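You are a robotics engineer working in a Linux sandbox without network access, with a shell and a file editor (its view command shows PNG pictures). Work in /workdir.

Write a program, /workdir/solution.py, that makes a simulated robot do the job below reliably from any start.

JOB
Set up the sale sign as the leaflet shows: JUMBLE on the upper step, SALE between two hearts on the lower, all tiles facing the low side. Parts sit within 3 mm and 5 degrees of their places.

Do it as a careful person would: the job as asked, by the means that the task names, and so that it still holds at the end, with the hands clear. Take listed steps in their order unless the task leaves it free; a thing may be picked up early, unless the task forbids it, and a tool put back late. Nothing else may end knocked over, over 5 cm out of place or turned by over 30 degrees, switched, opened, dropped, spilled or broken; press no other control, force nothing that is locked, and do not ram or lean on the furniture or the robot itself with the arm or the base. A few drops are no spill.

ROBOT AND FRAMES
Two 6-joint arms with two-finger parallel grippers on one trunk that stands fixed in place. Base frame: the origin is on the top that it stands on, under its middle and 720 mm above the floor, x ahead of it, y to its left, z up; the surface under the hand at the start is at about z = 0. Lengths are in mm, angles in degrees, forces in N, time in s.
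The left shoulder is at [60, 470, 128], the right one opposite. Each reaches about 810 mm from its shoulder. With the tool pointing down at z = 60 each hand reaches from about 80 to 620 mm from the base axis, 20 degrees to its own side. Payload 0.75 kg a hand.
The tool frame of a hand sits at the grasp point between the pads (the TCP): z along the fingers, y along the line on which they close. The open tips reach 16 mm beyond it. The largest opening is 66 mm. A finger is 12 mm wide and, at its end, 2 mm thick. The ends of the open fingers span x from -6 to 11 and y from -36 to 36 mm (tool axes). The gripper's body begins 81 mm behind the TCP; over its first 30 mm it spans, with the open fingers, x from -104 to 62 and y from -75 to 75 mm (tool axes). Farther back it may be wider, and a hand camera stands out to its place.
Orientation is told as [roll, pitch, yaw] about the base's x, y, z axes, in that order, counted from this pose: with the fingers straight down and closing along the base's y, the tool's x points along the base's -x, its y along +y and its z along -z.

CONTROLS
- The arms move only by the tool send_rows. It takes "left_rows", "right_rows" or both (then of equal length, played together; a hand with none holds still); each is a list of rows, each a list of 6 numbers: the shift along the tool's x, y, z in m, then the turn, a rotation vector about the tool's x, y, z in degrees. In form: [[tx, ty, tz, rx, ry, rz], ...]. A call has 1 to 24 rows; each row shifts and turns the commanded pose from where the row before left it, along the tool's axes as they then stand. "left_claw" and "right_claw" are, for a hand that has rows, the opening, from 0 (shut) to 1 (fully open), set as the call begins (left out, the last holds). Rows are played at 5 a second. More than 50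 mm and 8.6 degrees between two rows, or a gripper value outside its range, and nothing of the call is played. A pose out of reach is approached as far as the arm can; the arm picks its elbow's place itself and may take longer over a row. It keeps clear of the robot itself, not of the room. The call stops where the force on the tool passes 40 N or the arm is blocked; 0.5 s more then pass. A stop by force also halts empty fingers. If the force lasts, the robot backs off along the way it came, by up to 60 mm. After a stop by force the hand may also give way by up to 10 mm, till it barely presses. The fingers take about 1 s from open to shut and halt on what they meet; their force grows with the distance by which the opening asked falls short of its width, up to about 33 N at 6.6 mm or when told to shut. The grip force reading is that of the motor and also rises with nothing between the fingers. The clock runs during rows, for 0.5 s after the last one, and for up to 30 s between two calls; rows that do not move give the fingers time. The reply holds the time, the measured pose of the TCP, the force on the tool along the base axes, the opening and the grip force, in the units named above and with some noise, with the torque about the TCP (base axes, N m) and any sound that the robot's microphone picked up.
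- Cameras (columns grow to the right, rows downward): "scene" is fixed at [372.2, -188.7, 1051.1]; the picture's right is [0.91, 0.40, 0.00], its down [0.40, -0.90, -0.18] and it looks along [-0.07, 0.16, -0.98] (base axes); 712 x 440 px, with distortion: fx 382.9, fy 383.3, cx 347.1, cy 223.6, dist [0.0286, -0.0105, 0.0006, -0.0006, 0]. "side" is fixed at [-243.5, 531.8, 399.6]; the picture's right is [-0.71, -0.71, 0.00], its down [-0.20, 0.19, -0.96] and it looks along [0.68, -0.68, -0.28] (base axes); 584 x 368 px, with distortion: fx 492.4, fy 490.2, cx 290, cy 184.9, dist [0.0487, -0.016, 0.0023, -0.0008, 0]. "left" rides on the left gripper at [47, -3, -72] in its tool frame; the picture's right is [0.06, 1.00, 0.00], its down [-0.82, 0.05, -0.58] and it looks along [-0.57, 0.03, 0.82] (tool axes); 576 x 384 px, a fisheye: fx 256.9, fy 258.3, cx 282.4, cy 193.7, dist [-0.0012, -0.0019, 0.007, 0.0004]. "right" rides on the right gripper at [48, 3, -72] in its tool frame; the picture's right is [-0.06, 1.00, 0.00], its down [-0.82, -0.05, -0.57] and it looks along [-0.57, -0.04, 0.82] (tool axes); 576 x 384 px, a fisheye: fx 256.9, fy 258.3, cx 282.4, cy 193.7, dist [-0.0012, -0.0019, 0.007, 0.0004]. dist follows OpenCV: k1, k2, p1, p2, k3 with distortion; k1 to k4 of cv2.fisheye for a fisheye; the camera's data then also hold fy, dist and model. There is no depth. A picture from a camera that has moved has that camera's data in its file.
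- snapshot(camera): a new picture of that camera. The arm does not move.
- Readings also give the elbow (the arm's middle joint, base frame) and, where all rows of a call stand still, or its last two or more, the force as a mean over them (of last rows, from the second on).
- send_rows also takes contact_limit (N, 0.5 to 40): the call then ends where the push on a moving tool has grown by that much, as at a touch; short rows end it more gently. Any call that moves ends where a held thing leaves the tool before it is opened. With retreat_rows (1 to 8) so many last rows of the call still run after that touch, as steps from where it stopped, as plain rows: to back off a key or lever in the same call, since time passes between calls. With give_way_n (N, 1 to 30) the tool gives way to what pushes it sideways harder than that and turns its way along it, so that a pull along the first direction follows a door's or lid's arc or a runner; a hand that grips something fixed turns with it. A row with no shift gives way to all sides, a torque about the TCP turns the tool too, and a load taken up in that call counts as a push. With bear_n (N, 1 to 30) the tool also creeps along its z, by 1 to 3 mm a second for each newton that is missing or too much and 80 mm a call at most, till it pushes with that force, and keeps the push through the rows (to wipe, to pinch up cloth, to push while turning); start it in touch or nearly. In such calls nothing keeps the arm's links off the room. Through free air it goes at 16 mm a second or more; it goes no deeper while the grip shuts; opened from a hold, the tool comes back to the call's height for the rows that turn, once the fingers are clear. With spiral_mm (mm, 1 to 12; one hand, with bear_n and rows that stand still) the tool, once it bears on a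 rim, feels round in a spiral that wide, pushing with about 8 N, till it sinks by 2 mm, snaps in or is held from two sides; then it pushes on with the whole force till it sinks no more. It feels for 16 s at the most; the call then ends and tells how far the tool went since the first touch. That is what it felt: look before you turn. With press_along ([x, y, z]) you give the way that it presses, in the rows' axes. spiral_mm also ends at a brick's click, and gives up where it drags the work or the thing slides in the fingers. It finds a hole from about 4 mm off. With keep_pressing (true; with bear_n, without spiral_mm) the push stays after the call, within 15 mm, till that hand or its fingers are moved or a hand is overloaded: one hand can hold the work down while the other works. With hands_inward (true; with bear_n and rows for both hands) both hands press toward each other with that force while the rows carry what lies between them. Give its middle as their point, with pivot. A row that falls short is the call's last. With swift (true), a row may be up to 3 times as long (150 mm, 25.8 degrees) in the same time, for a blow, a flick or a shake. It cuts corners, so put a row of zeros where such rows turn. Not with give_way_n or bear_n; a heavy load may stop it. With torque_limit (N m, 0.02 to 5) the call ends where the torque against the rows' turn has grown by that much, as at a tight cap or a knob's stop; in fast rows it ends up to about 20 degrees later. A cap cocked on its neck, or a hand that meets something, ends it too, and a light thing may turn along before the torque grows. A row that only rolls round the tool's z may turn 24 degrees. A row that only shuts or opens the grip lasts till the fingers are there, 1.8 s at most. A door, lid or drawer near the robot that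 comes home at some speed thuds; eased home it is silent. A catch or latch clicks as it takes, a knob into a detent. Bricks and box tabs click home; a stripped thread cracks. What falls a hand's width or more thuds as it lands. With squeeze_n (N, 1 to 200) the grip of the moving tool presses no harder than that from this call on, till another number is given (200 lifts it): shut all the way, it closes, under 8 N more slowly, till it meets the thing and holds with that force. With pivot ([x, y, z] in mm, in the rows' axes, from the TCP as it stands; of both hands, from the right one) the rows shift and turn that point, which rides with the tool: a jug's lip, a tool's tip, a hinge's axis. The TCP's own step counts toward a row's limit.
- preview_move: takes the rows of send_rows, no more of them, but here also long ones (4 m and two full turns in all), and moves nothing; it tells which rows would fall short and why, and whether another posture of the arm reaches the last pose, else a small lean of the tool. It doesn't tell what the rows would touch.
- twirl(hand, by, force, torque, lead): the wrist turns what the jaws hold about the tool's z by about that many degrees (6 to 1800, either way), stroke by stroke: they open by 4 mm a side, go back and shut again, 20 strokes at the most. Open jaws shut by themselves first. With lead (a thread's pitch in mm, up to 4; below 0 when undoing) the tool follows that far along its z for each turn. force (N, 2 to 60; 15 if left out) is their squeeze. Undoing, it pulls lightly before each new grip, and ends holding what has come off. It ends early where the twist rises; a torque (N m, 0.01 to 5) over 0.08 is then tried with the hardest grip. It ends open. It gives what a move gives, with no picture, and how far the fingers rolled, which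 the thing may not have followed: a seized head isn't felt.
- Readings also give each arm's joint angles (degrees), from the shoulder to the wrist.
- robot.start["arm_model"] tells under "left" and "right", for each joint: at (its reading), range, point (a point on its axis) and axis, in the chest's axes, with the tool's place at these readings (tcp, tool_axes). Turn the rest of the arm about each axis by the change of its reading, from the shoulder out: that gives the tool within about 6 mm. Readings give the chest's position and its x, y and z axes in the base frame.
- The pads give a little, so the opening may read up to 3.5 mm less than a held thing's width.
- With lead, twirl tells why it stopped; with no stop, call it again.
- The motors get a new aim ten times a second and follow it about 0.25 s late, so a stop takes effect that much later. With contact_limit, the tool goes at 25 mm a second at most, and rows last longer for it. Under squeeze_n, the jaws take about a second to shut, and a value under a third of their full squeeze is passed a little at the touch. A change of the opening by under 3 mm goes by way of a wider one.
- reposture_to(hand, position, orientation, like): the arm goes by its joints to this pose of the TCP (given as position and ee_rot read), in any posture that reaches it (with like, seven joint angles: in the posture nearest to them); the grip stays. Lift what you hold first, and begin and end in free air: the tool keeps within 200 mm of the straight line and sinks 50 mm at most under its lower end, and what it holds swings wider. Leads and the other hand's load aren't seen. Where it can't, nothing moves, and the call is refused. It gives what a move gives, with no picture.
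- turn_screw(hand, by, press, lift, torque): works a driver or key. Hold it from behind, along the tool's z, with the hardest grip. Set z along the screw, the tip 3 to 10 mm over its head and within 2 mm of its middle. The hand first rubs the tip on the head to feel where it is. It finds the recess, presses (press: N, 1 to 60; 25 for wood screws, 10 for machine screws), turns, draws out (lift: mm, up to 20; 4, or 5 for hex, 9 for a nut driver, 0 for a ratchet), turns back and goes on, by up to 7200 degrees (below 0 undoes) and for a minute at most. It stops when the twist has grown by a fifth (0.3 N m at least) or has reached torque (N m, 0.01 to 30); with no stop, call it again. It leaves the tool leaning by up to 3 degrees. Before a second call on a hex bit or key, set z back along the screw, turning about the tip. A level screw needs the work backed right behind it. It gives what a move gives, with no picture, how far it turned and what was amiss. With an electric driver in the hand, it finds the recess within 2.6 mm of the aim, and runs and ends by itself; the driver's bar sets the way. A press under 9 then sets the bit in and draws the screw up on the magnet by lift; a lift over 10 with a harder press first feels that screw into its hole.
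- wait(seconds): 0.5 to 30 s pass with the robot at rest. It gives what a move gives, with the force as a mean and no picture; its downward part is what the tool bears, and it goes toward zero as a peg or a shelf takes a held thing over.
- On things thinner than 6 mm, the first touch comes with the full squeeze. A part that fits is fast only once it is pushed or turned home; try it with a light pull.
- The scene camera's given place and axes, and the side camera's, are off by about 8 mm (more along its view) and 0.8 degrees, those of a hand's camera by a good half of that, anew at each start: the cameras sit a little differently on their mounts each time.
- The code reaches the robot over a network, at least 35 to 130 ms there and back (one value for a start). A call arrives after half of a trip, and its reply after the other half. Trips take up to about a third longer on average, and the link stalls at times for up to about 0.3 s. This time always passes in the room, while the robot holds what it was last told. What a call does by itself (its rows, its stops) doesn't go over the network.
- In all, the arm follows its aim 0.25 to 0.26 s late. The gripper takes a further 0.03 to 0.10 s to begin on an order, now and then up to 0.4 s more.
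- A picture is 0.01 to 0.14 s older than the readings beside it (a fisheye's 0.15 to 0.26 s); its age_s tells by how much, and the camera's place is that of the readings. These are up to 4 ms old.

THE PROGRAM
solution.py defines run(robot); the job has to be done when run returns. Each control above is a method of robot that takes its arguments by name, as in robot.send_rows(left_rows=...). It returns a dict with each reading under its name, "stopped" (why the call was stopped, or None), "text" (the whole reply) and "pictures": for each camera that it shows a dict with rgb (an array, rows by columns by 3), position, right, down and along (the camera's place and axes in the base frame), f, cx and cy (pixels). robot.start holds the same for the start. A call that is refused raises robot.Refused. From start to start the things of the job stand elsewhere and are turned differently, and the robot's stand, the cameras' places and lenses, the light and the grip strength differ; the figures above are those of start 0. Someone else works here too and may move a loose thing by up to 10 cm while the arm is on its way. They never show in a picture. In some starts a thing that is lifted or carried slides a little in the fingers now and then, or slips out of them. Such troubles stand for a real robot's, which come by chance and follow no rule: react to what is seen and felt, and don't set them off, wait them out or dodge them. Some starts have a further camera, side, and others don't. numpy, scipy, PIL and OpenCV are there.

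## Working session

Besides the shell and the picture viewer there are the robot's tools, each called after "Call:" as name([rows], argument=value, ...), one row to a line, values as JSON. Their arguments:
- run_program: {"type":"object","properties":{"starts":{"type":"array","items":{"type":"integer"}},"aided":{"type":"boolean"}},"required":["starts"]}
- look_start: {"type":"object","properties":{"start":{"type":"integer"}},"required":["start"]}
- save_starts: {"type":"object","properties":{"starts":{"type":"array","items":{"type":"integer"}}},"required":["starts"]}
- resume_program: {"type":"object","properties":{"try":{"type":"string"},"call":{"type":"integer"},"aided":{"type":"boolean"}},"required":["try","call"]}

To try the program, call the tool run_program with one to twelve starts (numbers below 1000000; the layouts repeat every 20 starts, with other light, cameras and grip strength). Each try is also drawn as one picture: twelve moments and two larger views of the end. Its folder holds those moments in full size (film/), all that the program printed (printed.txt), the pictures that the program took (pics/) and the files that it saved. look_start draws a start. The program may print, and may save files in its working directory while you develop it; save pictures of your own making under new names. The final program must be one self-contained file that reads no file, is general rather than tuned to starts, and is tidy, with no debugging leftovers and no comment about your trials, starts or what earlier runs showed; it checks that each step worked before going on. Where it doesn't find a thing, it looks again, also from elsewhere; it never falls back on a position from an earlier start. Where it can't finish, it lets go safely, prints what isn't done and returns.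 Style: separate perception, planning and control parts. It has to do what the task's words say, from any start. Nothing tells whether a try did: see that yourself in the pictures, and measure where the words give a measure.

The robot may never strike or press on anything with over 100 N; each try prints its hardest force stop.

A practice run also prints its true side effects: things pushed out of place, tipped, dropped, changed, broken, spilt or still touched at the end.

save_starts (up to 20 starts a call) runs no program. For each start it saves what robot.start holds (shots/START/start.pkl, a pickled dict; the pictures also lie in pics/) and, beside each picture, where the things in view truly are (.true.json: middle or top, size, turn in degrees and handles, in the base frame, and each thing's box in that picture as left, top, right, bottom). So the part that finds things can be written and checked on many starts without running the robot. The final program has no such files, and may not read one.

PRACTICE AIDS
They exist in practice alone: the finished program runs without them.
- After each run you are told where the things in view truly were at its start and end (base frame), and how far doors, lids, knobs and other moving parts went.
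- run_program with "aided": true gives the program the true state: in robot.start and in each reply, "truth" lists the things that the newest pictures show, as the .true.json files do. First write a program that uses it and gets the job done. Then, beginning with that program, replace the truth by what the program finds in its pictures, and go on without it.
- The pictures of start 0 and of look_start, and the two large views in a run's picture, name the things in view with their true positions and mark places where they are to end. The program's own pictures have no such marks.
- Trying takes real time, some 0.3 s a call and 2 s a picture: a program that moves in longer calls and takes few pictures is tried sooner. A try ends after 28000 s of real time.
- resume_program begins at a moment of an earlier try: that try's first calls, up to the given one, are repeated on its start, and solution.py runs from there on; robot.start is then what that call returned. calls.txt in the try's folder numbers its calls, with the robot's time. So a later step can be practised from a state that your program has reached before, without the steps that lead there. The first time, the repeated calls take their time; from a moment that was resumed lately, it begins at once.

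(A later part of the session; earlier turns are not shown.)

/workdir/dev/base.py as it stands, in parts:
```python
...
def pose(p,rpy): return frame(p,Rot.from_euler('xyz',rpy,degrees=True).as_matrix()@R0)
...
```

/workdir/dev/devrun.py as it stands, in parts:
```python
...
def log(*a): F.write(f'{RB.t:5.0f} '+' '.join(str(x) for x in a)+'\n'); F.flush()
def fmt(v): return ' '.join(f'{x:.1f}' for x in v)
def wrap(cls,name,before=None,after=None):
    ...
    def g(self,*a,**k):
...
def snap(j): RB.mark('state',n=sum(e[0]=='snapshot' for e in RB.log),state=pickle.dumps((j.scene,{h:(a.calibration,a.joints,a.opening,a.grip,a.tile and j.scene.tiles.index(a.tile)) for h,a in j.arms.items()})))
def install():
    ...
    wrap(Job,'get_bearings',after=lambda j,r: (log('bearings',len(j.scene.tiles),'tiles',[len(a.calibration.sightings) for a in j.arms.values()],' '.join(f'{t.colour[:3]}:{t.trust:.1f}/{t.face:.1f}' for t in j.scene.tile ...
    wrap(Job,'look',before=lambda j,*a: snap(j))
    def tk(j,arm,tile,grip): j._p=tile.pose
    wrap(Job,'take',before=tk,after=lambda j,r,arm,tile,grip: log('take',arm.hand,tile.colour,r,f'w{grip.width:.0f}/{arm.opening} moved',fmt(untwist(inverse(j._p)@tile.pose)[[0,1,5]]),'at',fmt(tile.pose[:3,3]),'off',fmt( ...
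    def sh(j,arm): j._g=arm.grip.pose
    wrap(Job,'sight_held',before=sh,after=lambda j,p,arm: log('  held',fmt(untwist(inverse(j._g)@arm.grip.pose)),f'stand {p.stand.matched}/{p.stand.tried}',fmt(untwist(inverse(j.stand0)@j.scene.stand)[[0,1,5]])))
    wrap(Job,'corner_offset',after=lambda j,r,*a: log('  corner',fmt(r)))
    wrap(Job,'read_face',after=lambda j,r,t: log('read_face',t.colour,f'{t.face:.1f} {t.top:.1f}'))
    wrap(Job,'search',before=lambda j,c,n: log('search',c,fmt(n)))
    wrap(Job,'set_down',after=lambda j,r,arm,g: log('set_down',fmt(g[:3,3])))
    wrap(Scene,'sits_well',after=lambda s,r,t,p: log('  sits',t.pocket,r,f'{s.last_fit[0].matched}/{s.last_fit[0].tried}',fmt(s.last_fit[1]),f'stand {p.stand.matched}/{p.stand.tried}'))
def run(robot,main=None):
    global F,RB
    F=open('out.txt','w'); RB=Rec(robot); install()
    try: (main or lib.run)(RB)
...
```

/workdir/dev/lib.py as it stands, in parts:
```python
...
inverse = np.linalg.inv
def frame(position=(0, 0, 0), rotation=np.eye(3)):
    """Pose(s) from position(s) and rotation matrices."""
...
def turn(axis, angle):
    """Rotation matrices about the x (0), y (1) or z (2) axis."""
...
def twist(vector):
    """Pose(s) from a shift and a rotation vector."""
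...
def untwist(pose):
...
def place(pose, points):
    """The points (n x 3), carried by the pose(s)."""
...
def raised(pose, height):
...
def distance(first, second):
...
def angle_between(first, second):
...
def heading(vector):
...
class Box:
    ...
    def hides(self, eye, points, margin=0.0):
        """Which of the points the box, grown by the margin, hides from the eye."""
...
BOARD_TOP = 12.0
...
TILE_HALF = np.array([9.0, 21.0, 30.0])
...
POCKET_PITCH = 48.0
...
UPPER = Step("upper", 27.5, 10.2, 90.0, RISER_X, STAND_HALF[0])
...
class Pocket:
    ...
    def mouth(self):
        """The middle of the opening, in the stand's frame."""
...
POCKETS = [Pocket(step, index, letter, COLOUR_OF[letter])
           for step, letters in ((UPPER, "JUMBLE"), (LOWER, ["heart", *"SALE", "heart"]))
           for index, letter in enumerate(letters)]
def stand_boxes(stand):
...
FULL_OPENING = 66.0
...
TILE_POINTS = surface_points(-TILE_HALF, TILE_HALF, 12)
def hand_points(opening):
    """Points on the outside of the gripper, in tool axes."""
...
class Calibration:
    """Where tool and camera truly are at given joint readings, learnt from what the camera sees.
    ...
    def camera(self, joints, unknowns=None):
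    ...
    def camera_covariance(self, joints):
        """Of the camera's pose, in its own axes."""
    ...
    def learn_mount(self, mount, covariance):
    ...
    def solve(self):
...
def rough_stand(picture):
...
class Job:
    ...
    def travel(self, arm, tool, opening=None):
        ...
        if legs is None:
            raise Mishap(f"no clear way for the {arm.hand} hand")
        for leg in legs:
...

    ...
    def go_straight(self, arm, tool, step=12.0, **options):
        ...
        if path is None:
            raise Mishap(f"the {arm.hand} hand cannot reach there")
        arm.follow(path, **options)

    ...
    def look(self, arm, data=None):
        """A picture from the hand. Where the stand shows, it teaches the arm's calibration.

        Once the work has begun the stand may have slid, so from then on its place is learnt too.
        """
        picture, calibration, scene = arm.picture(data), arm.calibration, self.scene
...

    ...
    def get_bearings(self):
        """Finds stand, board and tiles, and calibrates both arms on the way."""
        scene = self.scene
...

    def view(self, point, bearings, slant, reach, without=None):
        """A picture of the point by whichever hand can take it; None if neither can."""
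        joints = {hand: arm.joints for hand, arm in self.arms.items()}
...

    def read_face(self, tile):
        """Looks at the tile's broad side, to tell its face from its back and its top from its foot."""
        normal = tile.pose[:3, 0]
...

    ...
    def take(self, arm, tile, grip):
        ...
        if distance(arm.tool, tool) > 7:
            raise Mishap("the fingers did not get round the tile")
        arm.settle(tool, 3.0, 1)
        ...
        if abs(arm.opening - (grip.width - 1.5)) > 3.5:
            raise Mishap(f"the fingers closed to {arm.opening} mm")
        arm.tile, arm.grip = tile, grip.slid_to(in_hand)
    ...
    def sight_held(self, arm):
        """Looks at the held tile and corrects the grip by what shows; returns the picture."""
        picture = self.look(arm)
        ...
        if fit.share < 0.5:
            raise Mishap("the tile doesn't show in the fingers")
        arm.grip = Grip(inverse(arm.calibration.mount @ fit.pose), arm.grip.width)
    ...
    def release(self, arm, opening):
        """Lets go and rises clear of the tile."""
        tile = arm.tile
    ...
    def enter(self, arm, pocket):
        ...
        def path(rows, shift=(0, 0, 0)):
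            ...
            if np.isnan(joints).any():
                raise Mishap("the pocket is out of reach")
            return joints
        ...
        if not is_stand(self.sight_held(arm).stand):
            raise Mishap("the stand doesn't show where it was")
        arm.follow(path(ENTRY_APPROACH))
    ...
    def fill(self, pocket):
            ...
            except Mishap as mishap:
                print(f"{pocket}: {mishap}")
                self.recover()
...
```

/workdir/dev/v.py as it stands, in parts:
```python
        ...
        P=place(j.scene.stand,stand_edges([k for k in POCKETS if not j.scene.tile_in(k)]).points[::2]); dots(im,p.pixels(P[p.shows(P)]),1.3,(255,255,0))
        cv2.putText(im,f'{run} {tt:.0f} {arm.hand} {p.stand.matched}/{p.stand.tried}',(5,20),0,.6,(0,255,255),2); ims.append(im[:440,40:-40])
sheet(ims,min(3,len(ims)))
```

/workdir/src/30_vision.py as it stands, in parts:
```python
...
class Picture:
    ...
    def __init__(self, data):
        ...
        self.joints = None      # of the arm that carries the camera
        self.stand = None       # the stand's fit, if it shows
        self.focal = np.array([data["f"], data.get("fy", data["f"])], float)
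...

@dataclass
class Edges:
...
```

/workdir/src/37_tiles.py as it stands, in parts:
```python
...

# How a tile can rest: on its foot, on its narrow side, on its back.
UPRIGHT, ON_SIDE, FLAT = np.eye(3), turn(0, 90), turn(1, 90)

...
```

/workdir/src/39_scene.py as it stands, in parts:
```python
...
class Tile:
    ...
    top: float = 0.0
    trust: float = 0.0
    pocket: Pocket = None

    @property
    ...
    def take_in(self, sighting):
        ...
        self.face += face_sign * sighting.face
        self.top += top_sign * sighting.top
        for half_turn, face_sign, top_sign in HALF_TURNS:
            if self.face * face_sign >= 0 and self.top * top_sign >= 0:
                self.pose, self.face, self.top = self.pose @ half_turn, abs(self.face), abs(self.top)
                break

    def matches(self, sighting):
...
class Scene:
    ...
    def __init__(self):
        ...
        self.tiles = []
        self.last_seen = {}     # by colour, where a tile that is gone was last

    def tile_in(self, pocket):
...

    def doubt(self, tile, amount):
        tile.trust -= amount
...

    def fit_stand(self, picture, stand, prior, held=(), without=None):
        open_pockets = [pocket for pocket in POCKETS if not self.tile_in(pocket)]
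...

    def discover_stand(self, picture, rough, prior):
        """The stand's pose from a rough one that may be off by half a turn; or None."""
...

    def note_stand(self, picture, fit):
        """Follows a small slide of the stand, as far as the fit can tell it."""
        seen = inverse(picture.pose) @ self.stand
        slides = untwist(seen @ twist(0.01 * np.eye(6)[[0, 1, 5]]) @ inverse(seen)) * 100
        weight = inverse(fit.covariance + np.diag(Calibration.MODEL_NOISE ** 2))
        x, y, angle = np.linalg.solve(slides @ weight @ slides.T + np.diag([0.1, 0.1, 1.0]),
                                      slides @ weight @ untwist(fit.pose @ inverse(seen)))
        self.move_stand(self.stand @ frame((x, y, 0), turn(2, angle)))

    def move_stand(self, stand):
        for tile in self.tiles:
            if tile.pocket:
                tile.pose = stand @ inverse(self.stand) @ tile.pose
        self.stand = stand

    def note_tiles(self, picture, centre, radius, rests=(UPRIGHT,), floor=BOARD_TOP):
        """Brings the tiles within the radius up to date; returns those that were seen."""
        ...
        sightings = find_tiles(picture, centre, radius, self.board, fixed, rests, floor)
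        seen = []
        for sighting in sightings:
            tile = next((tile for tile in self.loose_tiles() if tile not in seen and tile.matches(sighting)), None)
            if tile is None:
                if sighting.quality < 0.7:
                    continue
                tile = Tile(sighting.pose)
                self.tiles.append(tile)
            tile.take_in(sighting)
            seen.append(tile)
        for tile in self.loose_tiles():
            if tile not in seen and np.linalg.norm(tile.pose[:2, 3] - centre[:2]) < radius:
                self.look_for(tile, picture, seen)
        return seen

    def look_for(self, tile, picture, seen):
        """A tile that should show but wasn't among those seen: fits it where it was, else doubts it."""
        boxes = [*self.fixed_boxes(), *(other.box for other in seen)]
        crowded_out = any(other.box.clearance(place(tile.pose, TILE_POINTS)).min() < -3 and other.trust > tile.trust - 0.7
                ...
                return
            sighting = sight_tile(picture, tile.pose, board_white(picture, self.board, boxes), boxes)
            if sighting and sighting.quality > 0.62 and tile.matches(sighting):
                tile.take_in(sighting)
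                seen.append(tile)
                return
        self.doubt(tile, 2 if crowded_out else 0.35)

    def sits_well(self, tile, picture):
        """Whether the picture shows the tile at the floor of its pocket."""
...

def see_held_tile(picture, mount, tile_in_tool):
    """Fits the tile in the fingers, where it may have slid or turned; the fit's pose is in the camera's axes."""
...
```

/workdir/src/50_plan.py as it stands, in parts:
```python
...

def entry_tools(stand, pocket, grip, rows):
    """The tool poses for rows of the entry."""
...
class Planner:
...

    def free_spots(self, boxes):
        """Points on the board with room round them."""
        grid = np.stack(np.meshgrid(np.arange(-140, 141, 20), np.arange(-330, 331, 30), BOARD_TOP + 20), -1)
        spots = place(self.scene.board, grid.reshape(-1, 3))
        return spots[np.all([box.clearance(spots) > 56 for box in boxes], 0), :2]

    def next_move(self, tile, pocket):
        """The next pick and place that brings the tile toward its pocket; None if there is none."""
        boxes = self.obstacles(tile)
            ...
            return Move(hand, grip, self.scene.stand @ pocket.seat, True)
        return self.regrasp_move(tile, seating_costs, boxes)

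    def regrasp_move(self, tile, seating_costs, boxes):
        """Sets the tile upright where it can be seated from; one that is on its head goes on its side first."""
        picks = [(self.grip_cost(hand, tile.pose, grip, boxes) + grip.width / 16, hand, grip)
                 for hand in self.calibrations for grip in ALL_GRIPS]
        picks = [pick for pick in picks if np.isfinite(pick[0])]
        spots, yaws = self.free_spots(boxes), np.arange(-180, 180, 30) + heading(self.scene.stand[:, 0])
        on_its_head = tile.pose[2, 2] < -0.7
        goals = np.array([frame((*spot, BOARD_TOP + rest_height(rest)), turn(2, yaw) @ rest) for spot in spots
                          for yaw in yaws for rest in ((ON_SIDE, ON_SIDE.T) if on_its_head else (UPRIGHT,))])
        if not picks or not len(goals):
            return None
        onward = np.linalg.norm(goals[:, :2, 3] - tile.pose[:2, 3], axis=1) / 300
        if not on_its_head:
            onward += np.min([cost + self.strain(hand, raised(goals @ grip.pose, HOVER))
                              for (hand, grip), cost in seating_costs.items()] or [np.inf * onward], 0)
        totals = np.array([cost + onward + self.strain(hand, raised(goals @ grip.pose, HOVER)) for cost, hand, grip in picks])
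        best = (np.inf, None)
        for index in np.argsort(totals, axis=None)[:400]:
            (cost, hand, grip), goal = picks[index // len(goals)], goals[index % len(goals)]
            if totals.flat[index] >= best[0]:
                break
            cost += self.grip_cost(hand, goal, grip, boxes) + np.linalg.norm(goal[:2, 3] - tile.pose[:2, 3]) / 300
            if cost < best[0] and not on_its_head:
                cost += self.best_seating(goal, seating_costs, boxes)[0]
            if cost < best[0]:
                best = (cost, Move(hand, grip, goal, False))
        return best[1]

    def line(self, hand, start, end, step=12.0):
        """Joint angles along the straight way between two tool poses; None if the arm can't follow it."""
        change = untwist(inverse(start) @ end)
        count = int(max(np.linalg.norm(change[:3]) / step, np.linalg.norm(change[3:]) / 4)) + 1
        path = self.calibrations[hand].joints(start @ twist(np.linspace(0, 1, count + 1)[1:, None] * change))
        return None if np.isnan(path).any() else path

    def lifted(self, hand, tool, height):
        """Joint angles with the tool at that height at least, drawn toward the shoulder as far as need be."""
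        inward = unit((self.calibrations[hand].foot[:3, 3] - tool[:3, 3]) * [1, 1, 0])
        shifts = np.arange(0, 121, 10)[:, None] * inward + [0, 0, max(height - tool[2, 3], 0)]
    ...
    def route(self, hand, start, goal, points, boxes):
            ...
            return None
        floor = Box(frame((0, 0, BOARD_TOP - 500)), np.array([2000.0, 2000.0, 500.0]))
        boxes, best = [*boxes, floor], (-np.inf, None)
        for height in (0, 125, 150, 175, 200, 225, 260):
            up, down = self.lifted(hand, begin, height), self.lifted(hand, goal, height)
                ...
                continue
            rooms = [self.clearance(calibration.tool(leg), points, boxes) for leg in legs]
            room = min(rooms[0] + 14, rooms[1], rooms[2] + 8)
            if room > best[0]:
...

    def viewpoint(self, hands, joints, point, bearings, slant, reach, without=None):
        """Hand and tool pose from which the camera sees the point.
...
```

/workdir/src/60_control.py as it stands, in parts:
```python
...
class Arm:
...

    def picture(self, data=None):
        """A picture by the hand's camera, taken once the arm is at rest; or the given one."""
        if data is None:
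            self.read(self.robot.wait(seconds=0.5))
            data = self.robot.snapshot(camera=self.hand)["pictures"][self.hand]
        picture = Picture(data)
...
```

```bash
cd /workdir && python - <<'EOF'
def sub(f,a,b):
    s=open(f).read(); assert s.count(a)==1,(f,a,s.count(a)); open(f,'w').write(s.replace(a,b))
def between(f,a,b,new):
    s=open(f).read(); i=s.index(a); j=s.index(b,i) if b else len(s); open(f,'w').write(s[:i]+new+s[j:])
f='src/39_scene.py'
sub(f,'''    trust: float = 0.0
''','''    trust: float = 0.0
    looks: int = 0      # pictures taken just to read its face
''')
sub(f,'''        self.last_seen = {}     # by colour, where a tile that is gone was last
''','''        self.gone = []      # tiles that are no longer where they were, and have not shown up elsewhere
''')
between(f,'    def doubt(self','    def fit_stand','''    def lacking(self):
        """The colours of which fewer tiles are known than the sign needs."""
        known = [tile.colour for tile in self.tiles if tile.trust > 0.12]
        needed = [pocket.colour for pocket in POCKETS]
        return [colour for colour in dict.fromkeys(needed) if known.count(colour) < needed.count(colour)]

    def last_seen(self, colour):
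        return next((tile.pose[:3, 3] for tile in reversed(self.gone) if tile.colour == colour), None)

    def add(self, sighting):
        tile = Tile(sighting.pose)
        tile.take_in(sighting)
        self.tiles.append(tile)
        self.gone = [other for other in self.gone if other.colour != tile.colour]
        return tile

    def doubt(self, tile, amount):
        tile.trust -= amount
        if tile.trust < 0 and tile in self.tiles:
            self.tiles.remove(tile)
            if tile.colour in self.lacking():
                self.gone.append(tile)

''')
between(f,'    def note_stand(self','    def move_stand','''    def follow_stand(self, picture, prior, held, without):
        """Fits the stand where it was; if it plainly is not there, seeks it farther off in the picture."""
        fit = self.fit_stand(picture, self.stand, prior, held, without)
        if fit.tried > 80 and fit.share < 0.5:
            before = self.stand
            self.move_stand(seek_stand(picture, before, self.open_pockets(), [*self.tile_boxes(without), *held]))
            other = self.fit_stand(picture, self.stand, prior + slide_covariance(picture.pose, self.stand, 4, 1.5), held, without)
            if is_stand(other) and other.matched > 2 * fit.matched + 20:
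                self.note_stand(picture, other, 10)
                return other
            self.move_stand(before)
        return fit

    def note_stand(self, picture, fit, shift):
        """Follows a slide of the stand by about that many mm, as far as the fit can tell it."""
        seen = inverse(picture.pose) @ self.stand
        slides = untwist(seen @ twist(0.01 * np.eye(6)[[0, 1, 5]]) @ inverse(seen)) * 100
        weight = inverse(fit.covariance + np.diag(Calibration.MODEL_NOISE ** 2))
        x, y, angle = np.linalg.solve(slides @ weight @ slides.T + np.diag([1, 1, 10]) / shift ** 2,
                                      slides @ weight @ untwist(fit.pose @ inverse(seen)))
        self.move_stand(self.stand @ frame((x, y, 0), turn(2, angle)))

''')
between(f,'    def fit_stand','    def discover_stand','''    def open_pockets(self):
        return [pocket for pocket in POCKETS if not self.tile_in(pocket)]

    def fit_stand(self, picture, stand, prior, held=(), without=None):
        return see_stand(picture, stand, prior, self.open_pockets(), [*self.tile_boxes(without), *held])

''')
sub(f,'''            if tile is None:
                if sighting.quality < 0.7:
                    continue
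                tile = Tile(sighting.pose)
                self.tiles.append(tile)
            tile.take_in(sighting)
            seen.append(tile)
''','''            if tile:
                tile.take_in(sighting)
                seen.append(tile)
            elif sighting.quality > 0.7:
                seen.append(self.add(sighting))
''')
sub(f,'''            sighting = sight_tile(picture, tile.pose, board_white(picture, self.board, boxes), boxes)
            if sighting and sighting.quality > 0.62 and tile.matches(sighting):
                tile.take_in(sighting)
                seen.append(tile)
                return
''','''            white = board_white(picture, self.board, boxes)
            shifts = [(0, 0, 0), *itertools.product((-4, 4), (-4, 4), (-2, 2))]
            sightings = [sight_tile(picture, frame(shift) @ tile.pose, white, boxes) for shift in shifts]
            sightings = [each for each in sightings if each and each.quality > 0.62 and tile.matches(each)]
            if sightings:
                tile.take_in(max(sightings, key=lambda sighting: sighting.quality))
                seen.append(tile)
                return
''')
EOF
grep -n "read_glyph" src/*.py
```

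```text
src/37_tiles.py:133:def read_glyph(picture, pose, boxes):
src/37_tiles.py:213:    return Sighting(fit.pose, fit.share * min(1.0, fit.tried / 50), precision, paints, *read_glyph(picture, fit.pose, boxes))
src/37_tiles.py:245:        sighting.face, sighting.top = read_glyph(picture, sighting.pose, [*fixed, *others])
```

```bash
cd /workdir && cat > dev/ed.py <<'EOF'
def sub(f,a,b):
    f='/workdir/'+f; s=open(f).read(); assert s.count(a)==1,(f,a,s.count(a)); open(f,'w').write(s.replace(a,b))
def between(f,a,b,new):
    f='/workdir/'+f; s=open(f).read(); assert s.count(a)==1,(f,a,s.count(a)); i=s.index(a); j=s.index(b,i+len(a)) if b else len(s); open(f,'w').write(s[:i]+new+s[j:])
EOF
PYTHONPATH=dev python - <<'EOF'
from ed import *
f='src/39_scene.py'
between(f,'    def fit_stand','    def note_stand','''    def fit_stand(self, picture, prior, held=(), without=None):
        return see_stand(picture, self.stand, prior, self.open_pockets(), [*self.tile_boxes(without), *held])

    def discover_stand(self, picture, prior):
        """Seeks the stand all over the picture; True if it was found."""
        rough = rough_stand(picture)
        if rough is None:
            return False
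        prior = prior + slide_covariance(picture.pose, rough, 10, 2)
        fits = []
        for guess in (rough, rough @ frame(rotation=turn(2, 180))):
            seated = [Box(guess @ tile.pocket.seat, TILE_HALF) for tile in self.tiles if tile.pocket]
            fits.append(see_stand(picture, guess, prior, self.open_pockets(), seated))
        fit = max(fits, key=lambda fit: fit.matched)
        if is_stand(fit):
            self.move_stand(levelled(picture.pose @ fit.pose, picture.eye))
        return is_stand(fit)

''')
between(f,'    def note_stand(self','    def note_tiles','''    def note_stand(self, picture, fit):
        """Follows a small slide of the stand, as far as the fit can tell it."""
        seen = inverse(picture.pose) @ self.stand
        slides = untwist(seen @ twist(0.01 * np.eye(6)[[0, 1, 5]]) @ inverse(seen)) * 100
        weight = inverse(fit.covariance + np.diag(Calibration.MODEL_NOISE ** 2))
        x, y, angle = np.linalg.solve(slides @ weight @ slides.T + np.diag([2.0, 2.0, 40.0]),
                                      slides @ weight @ untwist(fit.pose @ inverse(seen)))
        self.move_stand(self.stand @ frame((x, y, 0), turn(2, angle)))

    def move_stand(self, stand):
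        self.stand = stand
        for tile in self.tiles:
            if tile.pocket:
                tile.pose = stand @ tile.pocket.seat

''')
between(f,'    def sits_well','def see_held_tile','''    def check_seat(self, tile, picture):
        """Whether the tile sits as it should; None if the picture can't tell.

        A tile that plainly doesn't is noted as loose again, as it was seen, or as gone.
        """
        seat = self.stand @ tile.pocket.seat
        boxes = [*self.tile_boxes(tile), *(Box(box.pose, box.half - 1.5) for box in stand_boxes(self.stand))]
        fits = [fit_tile(picture, raised(seat, height), (1.5, 1.5, 4, 4, 4, 2), boxes) for height in (0, 5, 10)]
        fit = max(fits, key=lambda other: other.matched + 4 * (other is fits[0]))
        self.last_fit = (fit, untwist(inverse(seat) @ fit.pose), None, None)
        if fit.tried < 30:
            return None
        if fit.share < 0.55:
            costs = colour_costs(picture, seat, board_white(picture, self.board, boxes), boxes)
            if costs is None or costs[tile.colour] < min(costs.values()) + 0.5:
                return None
            tile.pocket = None
            self.doubt(tile, 2)
            return False
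        face, top = read_glyph(picture, fit.pose, boxes)
        self.last_fit = (fit, untwist(inverse(seat) @ fit.pose), face, top)
        if distance(fit.pose, seat) < 3.5 and angle_between(fit.pose, seat) < 6 and min(face, top) > -0.7:
            return True
        tile.pocket, tile.pose, tile.precision = None, fit.pose, 0.0
        tile.face, tile.top = (evidence if evidence < -0.7 else 2.0 for evidence in (face, top))
        tile.face_forward()
        return False


''')
sub(f,'''        self.top += top_sign * sighting.top
        for half_turn''','''        self.top += top_sign * sighting.top
        self.face_forward()

    def face_forward(self):
        """Turns the pose by a half turn, if need be, so that it agrees with the evidence."""
        for half_turn''')

f='src/50_plan.py'
between(f,'    def free_spots','    def next_move','''    def free_spots(self, boxes):
        """Points on the board with room round them."""
        grid = np.stack(np.meshgrid(np.arange(-140, 141, 20), np.arange(-330, 331, 30), BOARD_TOP + 20), -1)
        spots = place(self.scene.board, grid.reshape(-1, 3))
        boxes = [*boxes, *(tile.box for tile in self.scene.gone if tile.pose[2, 3] < 50)]
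        return spots[np.all([box.clearance(spots) > 56 for box in boxes], 0), :2]

''')
between(f,'        return self.regrasp_move(tile','    def line(self','''        picks = [(self.grip_cost(hand, tile.pose, grip, boxes) + grip.width / 16, hand, grip)
                 for hand in self.calibrations for grip in ALL_GRIPS]
        picks = [pick for pick in picks if np.isfinite(pick[0])]
        if tile.pose[2, 2] < -0.7:
            return self.move_aside(tile, picks, (ON_SIDE, ON_SIDE.T))
        return self.move_aside(tile, picks, (UPRIGHT,), seating_costs) or self.move_aside(tile, picks, (UPRIGHT,))

    def move_aside(self, tile, picks, rests, seating_costs=None):
        """The cheapest move by one of the picks (cost, hand, grip) that lays the tile on a free spot.

        With seating costs, it has to be a spot from which the tile can go straight to its pocket.
        """
        boxes = self.obstacles(tile)
        yaws = np.arange(-180, 180, 30) + heading(self.scene.stand[:, 0])
        goals = np.array([frame((*spot, BOARD_TOP + rest_height(rest)), turn(2, yaw) @ rest)
                          for spot in self.free_spots(boxes) for yaw in yaws for rest in rests])
        if not picks or not len(goals) or seating_costs == {}:
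            return None
        carrying = np.linalg.norm(goals[:, :2, 3] - tile.pose[:2, 3], axis=1) / 300
        onward = np.min([cost + self.strain(hand, raised(goals @ grip.pose, HOVER))
                         for (hand, grip), cost in seating_costs.items()], 0) if seating_costs else 0
        estimates = np.array([cost + carrying + onward + self.strain(hand, raised(goals @ grip.pose, HOVER))
                              for cost, hand, grip in picks])
        best = (np.inf, None)
        for index in np.argsort(estimates, axis=None)[:400]:
            if estimates.flat[index] >= best[0]:
                break
            (cost, hand, grip), goal = picks[index // len(goals)], goals[index % len(goals)]
            cost += self.grip_cost(hand, goal, grip, boxes) + carrying[index % len(goals)]
            if cost < best[0] and seating_costs:
                cost += self.best_seating(goal, seating_costs, boxes)[0]
            if cost < best[0]:
                best = (cost, Move(hand, grip, goal, False))
        return best[1]

''')
sub(f,'''        floor = Box(frame((0, 0, BOARD_TOP - 500)), np.array([2000.0, 2000.0, 500.0]))
        boxes, best = [*boxes, floor], (-np.inf, None)
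''','''        board, tile_tops = (Box(frame((0, 0, top - 500)), np.array([2000.0, 2000.0, 500.0]))
                            for top in (BOARD_TOP, BOARD_TOP + 2 * TILE_HALF[2]))
        best = (-np.inf, None)
''')
sub(f,'''            rooms = [self.clearance(calibration.tool(leg), points, boxes) for leg in legs]
''','''            rooms = [self.clearance(calibration.tool(leg), points, [*boxes, floor])
                     for leg, floor in zip(legs, (board, tile_tops, board))]
''')
between(f,'    def viewpoint','def between','''    def viewpoint(self, joints, point, bearings, slants, reach, without=None):
        """Hand and tool pose from which the camera sees the point; None if there is none.

        It looks along one of the bearings, by one of the slants from straight down, and from that far.
        Earlier bearings and slants are preferred.
        """
        boxes, options = self.obstacles(without), []
        for hand, bearing, slant, off_axis in itertools.product(joints, bearings, slants, (12, 22, 32, 42, 52)):
            eye = point - turn(2, bearing) @ turn(1, -slant) @ [0, 0, -reach]
            tool = tool_pose((0, 0, 0), bearing, slant - off_axis)
            tool[:3, 3] = eye - tool[:3, :3] @ self.calibrations[hand].mount[:3, 3]
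            cost = self.strain(hand, tool) + np.abs(self.joints(hand, tool) - joints[hand]).max() / 90
            if np.isfinite(cost):
                cost += (max(off_axis - 22, 0) / 25) ** 2 + 4 * any(box.hides(eye, point[None], 8)[0] for box in boxes)
                options.append((cost + 0.3 * list(bearings).index(bearing) + slants.index(slant), hand, tool))
        for _, hand, tool in sorted(options, key=lambda option: option[0]):
            if self.clearance(tool, hand_points(FULL_OPENING), self.obstacles()) > 18 and tool[2, 3] > 108:
                return hand, tool
        return None


''')
EOF
cat > src/70_job.py <<'EOF'


# ======================================================================================
# The job
# ======================================================================================

# Hand poses in the stand's frame that show the stand from several sides and the tiles at each end.
SURVEY = {"left": [((-85, 270, 230), 0, 0), ((60, 330, 240), -90, 0), ((-90, 170, 210), -60, 15)],
          "right": [((-10, -20, 210), 90, 15), ((-60, -90, 200), 30, -10), ((60, -330, 240), 90, 0),
                    ((-85, -270, 230), 0, 0)]}
# Hand poses over the table, to the hand's own side, from which to seek the stand.
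OVERVIEWS = [((330, 130, 260), 0), ((260, 200, 280), -45), ((400, 250, 260), -45), ((300, 330, 280), 0)]
ALL_ROUND = list(range(0, 360, 45))
SURE = 0.7      # enough evidence for a tile's face or top


class Job:
    def __init__(self, robot):
        self.robot = robot
        self.arms = {hand: Arm(robot, hand) for hand in ("right", "left")}
        self.scene = Scene()
        self.planner = Planner(self.scene, {hand: arm.calibration for hand, arm in self.arms.items()})
        self.surveyed = False
        self.stand_in_doubt = False
        self.sought = set()     # lacking colours that a whole search did not turn up

    # ---- moving about ----

    def drive(self, arm, tool, opening=None):
        """Takes the hand to a pose by a way that keeps clear of everything known."""
        points = hand_points(max(arm.opening, opening or 0))
        if arm.tile:
            points = np.vstack([points, place(inverse(arm.grip.pose), TILE_POINTS)])
        legs = self.planner.route(arm.hand, arm.joints, tool, points, self.planner.obstacles(arm.tile))
        if legs is None:
            raise Mishap(f"no clear way for the {arm.hand} hand")
        for leg in legs:
            arm.follow(leg, opening if leg is legs[-1] else None)
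        if opening and abs(arm.opening - opening) > 1.5:
            arm.set_opening(opening)

    def travel(self, arm, tool, opening=None):
        """Drives there, after the other hand has made way."""
        for other in self.arms.values():
            if other is not arm and distance(other.tool, tool) < 400:
                self.park(other)
        self.drive(arm, tool, opening)

    def park(self, arm):
        parked = tool_pose(arm.calibration.foot[:3, 3] + [260, 0, 230], 0)
        if distance(arm.tool, parked) > 40:
            self.drive(arm, parked)

    def go_straight(self, arm, tool, step=12.0, **options):
        path = self.planner.line(arm.hand, arm.tool, tool, step)
        if path is None:
            raise Mishap(f"the {arm.hand} hand cannot reach there")
        arm.follow(path, **options)

    def rise(self, arm, height, step=12.0):
        self.go_straight(arm, raised(arm.tool, height), step)

    # ---- looking ----

    def look(self, arm, data=None):
        """A picture from the hand. Where the stand shows, it teaches the arm's calibration.

        Once the work has begun the stand may creep, so from then on its place is learnt too.
        """
        picture, calibration, scene = arm.picture(data), arm.calibration, self.scene
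        held = [] if arm.tile is None else [Box(arm.tool @ inverse(arm.grip.pose), TILE_HALF + 2)]
        slide = slide_covariance(picture.pose, scene.stand, 1.0, 0.3) * self.surveyed
        fit = scene.fit_stand(picture, calibration.camera_covariance(picture.joints) + slide, held, arm.tile)
        picture.last_fit = fit
        if is_stand(fit):
            calibration.learn_camera(picture.joints, scene.stand @ inverse(fit.pose), fit.covariance + slide)
            picture.pose = calibration.camera(picture.joints)
            picture.stand = picture.pose @ fit.pose
            if self.surveyed:
                scene.note_stand(picture, fit)
        elif fit.tried > 80 and fit.share < 0.45:
            self.stand_in_doubt = True
        return picture

    def view(self, point, bearings, slants, reach, without=None):
        """A picture of the point by whichever hand can take it; None if neither can."""
        joints = {hand: arm.joints for hand, arm in self.arms.items() if arm.tile is None}
        choice = self.planner.viewpoint(joints, point, bearings, slants, reach, without)
        if choice is None:
            return None
        arm = self.arms[choice[0]]
        self.travel(arm, choice[1], FULL_OPENING)
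        return self.look(arm)

    def find_mount(self, arm):
        """Learns how the camera sits on the hand, from the fingers' outline against the table."""
        calibration = arm.calibration
        mount = see_mount(arm.picture(self.robot.start["pictures"][arm.hand]), calibration.given_mount, arm.opening)
        for yaw in (25, -50, 25):
            if mount is None:
                self.go_straight(arm, frame(arm.tool[:3, 3], turn(2, yaw) @ arm.tool[:3, :3]))
                mount = see_mount(arm.picture(), calibration.given_mount, arm.opening)
        if mount:
            calibration.learn_mount(*mount)

    def discover_stand(self, arm, data=None):
        picture = arm.picture(data)
        return self.scene.discover_stand(picture, arm.calibration.camera_covariance(picture.joints))

    def seek_stand(self):
        """Looks for the stand from over the table, with either hand in turn."""
        for ((x, y, z), yaw), arm in itertools.product(OVERVIEWS, self.arms.values()):
            side = 1 if arm.hand == "left" else -1
            tool = tool_pose((x, side * y, z), side * yaw)
            if self.scene.board is None:
                self.go_straight(arm, tool)
            else:
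                self.travel(arm, tool, FULL_OPENING)
            if self.discover_stand(arm):
                self.stand_in_doubt = False
                return
        raise Mishap("the stand is not to be seen")

    def get_bearings(self):
        """Finds stand, board and tiles, and calibrates both arms on the way."""
        scene = self.scene
        for arm in self.arms.values():
            self.find_mount(arm)
        if not any(self.discover_stand(arm) for arm in self.arms.values()):
            self.seek_stand()
        pictures = []
        for arm in self.arms.values():
            arm.calibration.anchor = scene.stand
            pictures.append((arm, self.look(arm)))
        scene.board = board_under([picture for _, picture in pictures], scene.stand)
        for hand, views in SURVEY.items():
            arm = self.arms[hand]
            for view in views:
                try:
                    self.travel(arm, self.planner.within_reach(hand, scene.stand @ tool_pose(*view)))
                except Mishap:
                    continue
                pictures.append((arm, self.look(arm)))
        for arm, picture in pictures:
            picture.pose = arm.calibration.camera(picture.joints)
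        scene.board = board_under([picture for _, picture in pictures], scene.stand)
        for _, picture in pictures:
            scene.note_tiles(picture, picture.middle(), 230)
        for tile in scene.tiles:
            if not tile.upright and tile.top < 2:
                tile.pose = tile.pose @ frame(rotation=turn(0, 180))
            tile.top = 2.0
        scene.gone.clear()
        self.surveyed = True

    def read_face(self, tile):
        """Looks at the tile's broad side, to tell its face from its back and its top from its foot."""
        normal = tile.pose[:3, 0]
        if abs(normal[2]) > 0.7:
            bearings, slants = ALL_ROUND, (15, 30)
        else:
            offsets = np.roll([0, 25, -25, 45, -45], -2 * tile.looks)
            sides = (0,) if tile.face > SURE else (0, 180)
            bearings, slants = [heading(normal) + side + offset for offset in offsets for side in sides], (45, 32)
        tile.looks += 1
        picture = self.view(tile.pose[:3, 3], bearings, slants, 190, tile)
        if picture is not None:
            self.scene.note_tiles(picture, tile.pose[:3, 3], 130, (resting(tile.pose),))

    def search(self, colour):
        """Looks over the board, the likeliest places first, till the lacking tile shows."""
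        scene = self.scene
        grid = np.array(list(itertools.product((-110, 0, 110), (-280, -140, 0, 140, 280), [BOARD_TOP + 20])))
        points, near = list(place(scene.board, grid)), scene.last_seen(colour)
        if near is None:
            points.sort(key=lambda point: -np.linalg.norm(point - scene.stand[:3, 3]))
        else:
            points = [np.array([*near[:2], BOARD_TOP + 20]), *sorted(points, key=lambda point: np.linalg.norm(point - near))]
        for point in points:
            picture = self.view(point, ALL_ROUND, (15, 30), 250)
            if picture is not None:
                scene.note_tiles(picture, point, 170, (UPRIGHT, FLAT, ON_SIDE))
                if colour not in scene.lacking():
                    return
        self.sought.add(colour)

    def inspect(self):
        """Looks at the sign from the low side; a tile that doesn't sit right is noted as loose again."""
        scene = self.scene
        for along in (96, 0, -96):
            point = place(scene.stand, np.array([[0, along, UPPER.top]]))[0]
            bearings = [heading(scene.stand[:, 0]) + offset for offset in (0, 15, -15, 30, -30)]
            picture = self.view(point, bearings, (48, 40, 32), 210)
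            for tile in list(scene.tiles):
                if picture is not None and tile.pocket and abs(tile.pocket.mouth[1] - along) < POCKET_PITCH:
                    scene.check_seat(tile, picture)

    # ---- handling tiles ----

    def take(self, arm, tile, grip):
        """Grips the tile and lifts it. Returns False, with nothing touched, if things aren't as they were."""
        expected = tile.pose
        self.travel(arm, raised(expected @ grip.pose, HOVER), grip.opening)
        if tile not in self.scene.note_tiles(self.look(arm), expected[:3, 3], 110, (resting(expected),)):
            self.scene.doubt(tile, 0.7)
            return False
        tool = tile.pose @ grip.pose
        cramped = self.planner.room_to_grip(tool, grip.opening, self.planner.obstacles(tile)) < 0
        if cramped or self.stand_in_doubt or angle_between(tile.pose, expected) > 20:
            return False
        arm.settle(raised(tool, HOVER), 3.0)
        self.go_straight(arm, tool)
        if distance(arm.tool, tool) > 7:
            raise Mishap("the fingers did not get round the tile")
        arm.settle(tool, 3.0, 1)
        in_hand = inverse(tile.pose) @ arm.tool
        arm.set_opening(0)
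        if not arm.spans(grip.width):
            raise Mishap(f"the fingers closed to {arm.opening} mm")
        arm.tile, arm.grip = tile, grip.slid_to(in_hand)
        self.rise(arm, 30)
        return True

    def sight_held(self, arm):
        """Looks at the held tile and corrects the grip by what shows; returns the picture."""
        picture = self.look(arm)
        fit = see_held_tile(picture, arm.calibration.mount, inverse(arm.grip.pose))
        if fit.share < 0.5 or not arm.spans(arm.grip.width):
            raise Mishap("the tile doesn't show in the fingers")
        arm.grip = Grip(inverse(arm.calibration.mount @ fit.pose), arm.grip.width)
        arm.tile.pose = arm.tool @ inverse(arm.grip.pose)
        return picture

    def release(self, arm, opening):
        """Lets go and rises clear of the tile."""
        tile = arm.tile
        tile.pose, tile.precision = arm.tool @ inverse(arm.grip.pose), 0.0
        arm.set_opening(opening)
        arm.tile = None
        self.rise(arm, HOVER)

    def set_down(self, arm, goal):
        """Lays the held tile on the board, after a look that the place is still free."""
        tile, tool = arm.tile, goal @ arm.grip.pose
        self.travel(arm, self.planner.within_reach(arm.hand, raised(frame(-25 * tool[:3, 0] * [1, 1, 0]) @ tool, 85)))
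        self.scene.note_tiles(self.sight_held(arm), goal[:3, 3], 90, held=tile)
        tool = goal @ arm.grip.pose
        if self.stand_in_doubt or not self.planner.is_free(goal, arm.grip, tile):
            raise Mishap("the place for the tile is no longer free")
        self.drive(arm, raised(tool, 25))
        arm.settle(raised(tool, 25), 3.0, 1)
        self.go_straight(arm, raised(tool, -1), 7, touching=True)
        if distance(arm.tool, tool) > 9:
            raise Mishap("the tile did not get down to the board")
        self.release(arm, arm.grip.opening)
        tile.pose = laid_level(tile.pose)

    def enter(self, arm, pocket, firmness):
        """One go at the pocket; True if the tile is home. Firmness draws it harder into the corner."""
        self.travel(arm, entry_tools(self.scene.stand, pocket, arm.grip, ENTRY_LOOK)[0])
        stand = self.sight_held(arm).stand
        if self.stand_in_doubt:
            raise Mishap("the stand doesn't show where it was")
        stand = self.scene.stand if stand is None else stand

        def follow(rows, touching):
            joints = arm.calibration.joints(entry_tools(stand, pocket, arm.grip, rows, firmness))
            if np.isnan(joints).any():
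                raise Mishap("the pocket is out of reach")
            arm.follow(joints, touching=touching)
            self.corner = (inverse(pocket_corner(stand, pocket)) @ arm.tool @ inverse(arm.grip.pose) @ LEADING_CORNER)[:3, 3]
            self.note_corner()
            return -self.corner[2]

        follow(ENTRY_APPROACH, False)
        if follow(ENTRY_CATCH, True) > 5.5 and follow(ENTRY_HOME, True) > 11:
            return True
        self.rise(arm, 25, 6)
        return False

    def note_corner(self):
        pass

    def seat(self, arm, pocket):
        """Brings the held tile into its pocket, lets go and checks how it sits."""
        over_pocket = entry_tools(self.scene.stand, pocket, arm.grip, ENTRY_LOOK)[0]
        self.travel(arm, self.planner.within_reach(arm.hand, raised(over_pocket, UPPER.top + 30 - pocket.step.top)))
        self.sight_held(arm)
        if self.stand_in_doubt:
            raise Mishap("the stand doesn't show where it was")
        if not any(self.enter(arm, pocket, firmness) for firmness in (0, 1, 2, 1)):
            raise Mishap("the tile did not go in")
        tile = arm.tile
        self.release(arm, SEAT_OPENING)
        tile.pose, tile.pocket = self.scene.stand @ pocket.seat, pocket
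        self.scene.check_seat(tile, self.look(arm))

    def put_aside(self, arm):
        """Lays the held tile on a free spot, upright if the grip allows."""
        for rests in ((UPRIGHT,), (FLAT, FLAT.T, ON_SIDE, ON_SIDE.T, HEAD_DOWN)):
            move = self.planner.move_aside(arm.tile, [(0, arm.hand, arm.grip)], rests)
            if move:
                return self.set_down(arm, move.goal)
        raise Mishap("there is no place to lay the tile down")

    def clear_hand(self, arm):
        """After a mishap: notes a tile that is lost, lays down one that is held, and raises the hand."""
        arm.rest()
        if arm.tile:
            arm.tile.pose = arm.tool @ inverse(arm.grip.pose)
            if not arm.spans(arm.grip.width):
                self.scene.doubt(arm.tile, 2)
                arm.tile = None
        low = self.planner.clearance(arm.tool, hand_points(arm.opening), self.planner.obstacles()) < 10
        if arm.tile is None and low and arm.opening < FULL_OPENING - 8:
            arm.set_opening(arm.opening + 8)
        if arm.tile or low:
            self.rise(arm, 35, 8)
        if arm.tile:
            self.put_aside(arm)

    # ---- the steps ----

    def advance(self, pocket):
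        """The next step toward filling the pocket; False if there is none."""
        scene = self.scene
        lacking = [colour for colour in scene.lacking() if colour not in self.sought]
        tile = next(iter(scene.candidates(pocket.colour)), None)
        if self.stand_in_doubt:
            self.seek_stand()
        elif lacking:
            self.search(lacking[0])
        elif tile is None:
            return False
        elif tile.looks < 3 and (tile.face < SURE or (tile.top < SURE and tile.pose[2, 0] < 0.7)):
            self.read_face(tile)
        else:
            move = self.planner.next_move(tile, pocket)
            if move is None:
                return False
            arm = self.arms[move.hand]
            if self.take(arm, tile, move.grip):
                self.seat(arm, pocket) if move.to_pocket else self.set_down(arm, move.goal)
        return True

    def recover(self):
        """Gets both hands empty and clear."""
        for arm in self.arms.values():
            for attempt in range(4):
                try:
                    self.stand_in_doubt, doubted = False, self.stand_in_doubt
                    self.clear_hand(arm)
                    break
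                except Mishap as mishap:
                    print(f"Clearing the {arm.hand} hand: {mishap}")
                finally:
                    self.stand_in_doubt |= doubted

    def fill(self, pocket):
        for _ in range(16):
            try:
                if self.scene.tile_in(pocket) or not self.advance(pocket):
                    return
            except Mishap as mishap:
                print(f"{pocket}: {mishap}")
                self.recover()

    def work(self):
        self.get_bearings()
        for _ in range(3):
            self.sought.clear()
            for pocket in POCKETS:
                self.fill(pocket)
            self.inspect()
            if not self.scene.open_pockets():
                break
        for arm in self.arms.values():
            self.park(arm)
        undone = [str(pocket) for pocket in self.scene.open_pockets()]
        print("Not done: " + "; ".join(undone) if undone else "The sign is set up.")


def run(robot):
    Job(robot).work()
EOF
PYTHONPATH=dev python - <<'EOF'
from ed import *
f='src/50_plan.py'
between(f,'def entry_tools','@dataclass','''def entry_tools(stand, pocket, grip, rows, firmness=0.0):
    """The tool poses for rows of the entry; firmness draws the corner that many mm farther, and deeper."""
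    rows = np.array(rows, float)
    corners = rows[:, :3] - firmness * (rows[:, :1] < 0) * [0.5, 1, 0.3]
    leaning = frame(corners, turn(1, -rows[:, 3]) @ turn(0, rows[:, 4]))
    return pocket_corner(stand, pocket) @ leaning @ inverse(LEADING_CORNER) @ grip.pose


''')
sub(f,'''    def next_move(self''','''    def is_free(self, goal, grip, tile):
        """Whether the tile, and the hand that lets go of it, have room at the goal."""
        boxes = self.obstacles(tile)
        return min(self.clearance(goal, TILE_POINTS, boxes), self.room_to_grip(goal @ grip.pose, grip.opening, boxes) + 8) > 8

    def next_move(self''')
sub('src/37_tiles.py','''# How a tile can rest: on its foot, on its narrow side, on its back.
UPRIGHT, ON_SIDE, FLAT = np.eye(3), turn(0, 90), turn(1, 90)''','''# How a tile can rest: on its foot, on its narrow side, on its back, on its head.
UPRIGHT, ON_SIDE, FLAT, HEAD_DOWN = np.eye(3), turn(0, 90), turn(1, 90), turn(0, 180)''')
f='src/60_control.py'
sub(f,'''            self.read(self.robot.wait(seconds=0.5))
''','''            self.rest()
''')
sub(f,'''    def picture(self''','''    def rest(self):
        self.read(self.robot.wait(seconds=0.5))

    def spans(self, width):
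        """Whether the shut fingers stand as far apart as on a thing of that width."""
        return abs(self.opening - (width - 1.5)) < 3.5

    def picture(self''')
f='src/39_scene.py'
between(f,'    def note_tiles','        seen = []','''    def note_tiles(self, picture, centre, radius, rests=(UPRIGHT,), floor=BOARD_TOP, held=None):
        """Brings the tiles within the radius up to date; returns those that were seen."""
        in_hand = [Box(held.pose, TILE_HALF + 2)] if held else []
        sightings = find_tiles(picture, centre, radius, self.board, [*self.fixed_boxes(), *in_hand], rests, floor)
''')
sub(f,'''            if tile not in seen and np.linalg.norm(tile.pose[:2, 3] - centre[:2]) < radius:
                self.look_for(tile, picture, seen)
''','''            if tile not in seen and tile is not held and np.linalg.norm(tile.pose[:2, 3] - centre[:2]) < radius:
                self.look_for(tile, picture, seen, in_hand)
''')
sub(f,'def look_for(self, tile, picture, seen):','def look_for(self, tile, picture, seen, in_hand):')
sub(f,'boxes = [*self.fixed_boxes(), *(other.box for other in seen)]','boxes = [*self.fixed_boxes(), *in_hand, *(other.box for other in seen)]')
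sub('src/30_vision.py',"        self.stand = None       # the stand's fit, if it shows","        self.stand = None       # the stand's pose as this picture shows it, if it does")
f='dev/devrun.py'
between(f,'    def sh(j,arm)','def run(robot','''    def sh(j,arm): j._g=arm.grip.pose
    wrap(Job,'sight_held',before=sh,after=lambda j,p,arm: log('  held',fmt(untwist(inverse(j._g)@arm.grip.pose)[[0,2,4]]),f'stand {p.last_fit.matched}/{p.last_fit.tried}',fmt(untwist(inverse(j.stand0)@j.scene.stand)[[0,1,5]]),'local',fmt(untwist(inverse(j.scene.stand)@p.stand)[:3]) if p.stand is not None else ''))
    wrap(Job,'note_corner',after=lambda j,r: log('  corner',fmt(j.corner)))
    wrap(Job,'read_face',after=lambda j,r,t: log('read_face',t.colour,f'{t.face:.1f} {t.top:.1f}'))
    wrap(Job,'search',before=lambda j,c: log('search',c,j.scene.last_seen(c)),after=lambda j,r,c: log('  lacking',j.scene.lacking()))
    wrap(Job,'seek_stand',before=lambda j: log('seek_stand'),after=lambda j,r: log('  stand',fmt(j.scene.stand[:2,3])))
    wrap(Job,'set_down',after=lambda j,r,arm,g: log('set_down',fmt(g[:3,3])))
    def cs(s,t,p): s._k=t.pocket
    wrap(Scene,'check_seat',before=cs,after=lambda s,r,t,p: log('  sits',s._k.letter,r,f'{s.last_fit[0].matched}/{s.last_fit[0].tried}',fmt(s.last_fit[1]),'glyph',fmt(s.last_fit[2:]) if s.last_fit[2] is not None else '',f'stand {p.last_fit.matched}/{p.last_fit.tried}'))
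''')
sub(f,"    wrap(Job,'look',before=lambda j,*a: snap(j))","    wrap(Arm,'rest',after=lambda a,r: snap(JOB))\n    def ini(j,r,*a):\n        global JOB; JOB=j\n    wrap(Job,'__init__',after=ini)")
sub('dev/v.py','{p.stand.matched}/{p.stand.tried}','{p.last_fit.matched}/{p.last_fit.tried}')
EOF
./build.sh; cd dev; python -c "import devrun"; sed -n 1,40p t_plan.py
```

```text
from tools import *
class R: pass
for s in map(int,sys.argv[1:]):
    r=R(); r.start=start(s); T=truth(s); j=Job(r); sc=j.scene; sc.stand=true_stand(T); sc.board=sc.stand@frame((28,0,0))
    sc.tiles=[Tile(t,1,{c:0},2,2,1) for c,t in true_tiles(T)]; line=[]; t0=time.time()
    for pk in POCKETS:
        tile=sc.candidates(pk.colour)[0]; w=pk.letter[0]+':'
        for k in range(4):
            m=j.planner.next_move(tile,pk)
            if m is None: w+='NONE'; break
            w+=f"{m.hand[0]}{np.degrees(np.arcsin(-m.grip.pose[2,0])):.0f}{'' if m.grip.width<20 else 'W'}"
            if not m.to_pocket: w+=f"({m.goal[0,3]-sc.stand[0,3]:.0f},{m.goal[1,3]-sc.stand[1,3]:.0f},{heading(m.goal[:,0]):.0f})"
            tile.pose=m.goal
            if m.to_pocket: break
        tile.pocket=pk; tile.pose=sc.stand@pk.seat; line.append(w)
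    print(s,' '.join(line),f'{time.time()-t0:.0f}s')
```

```bash
cd /workdir/dev && python t_plan.py 3
```

```text
3 J:l15W(-112,120,-30)r20 U:r10 M:r-0 B:l-0(-112,120,0)r-0 L:r-0 E:l-0(-112,120,0)r-0 h:l-0(-112,120,0)r5 S:l7(-112,120,0)r-0 A:r-0 L:r-0 E:r15 h:l-0(-112,120,0)r-0 1s
```

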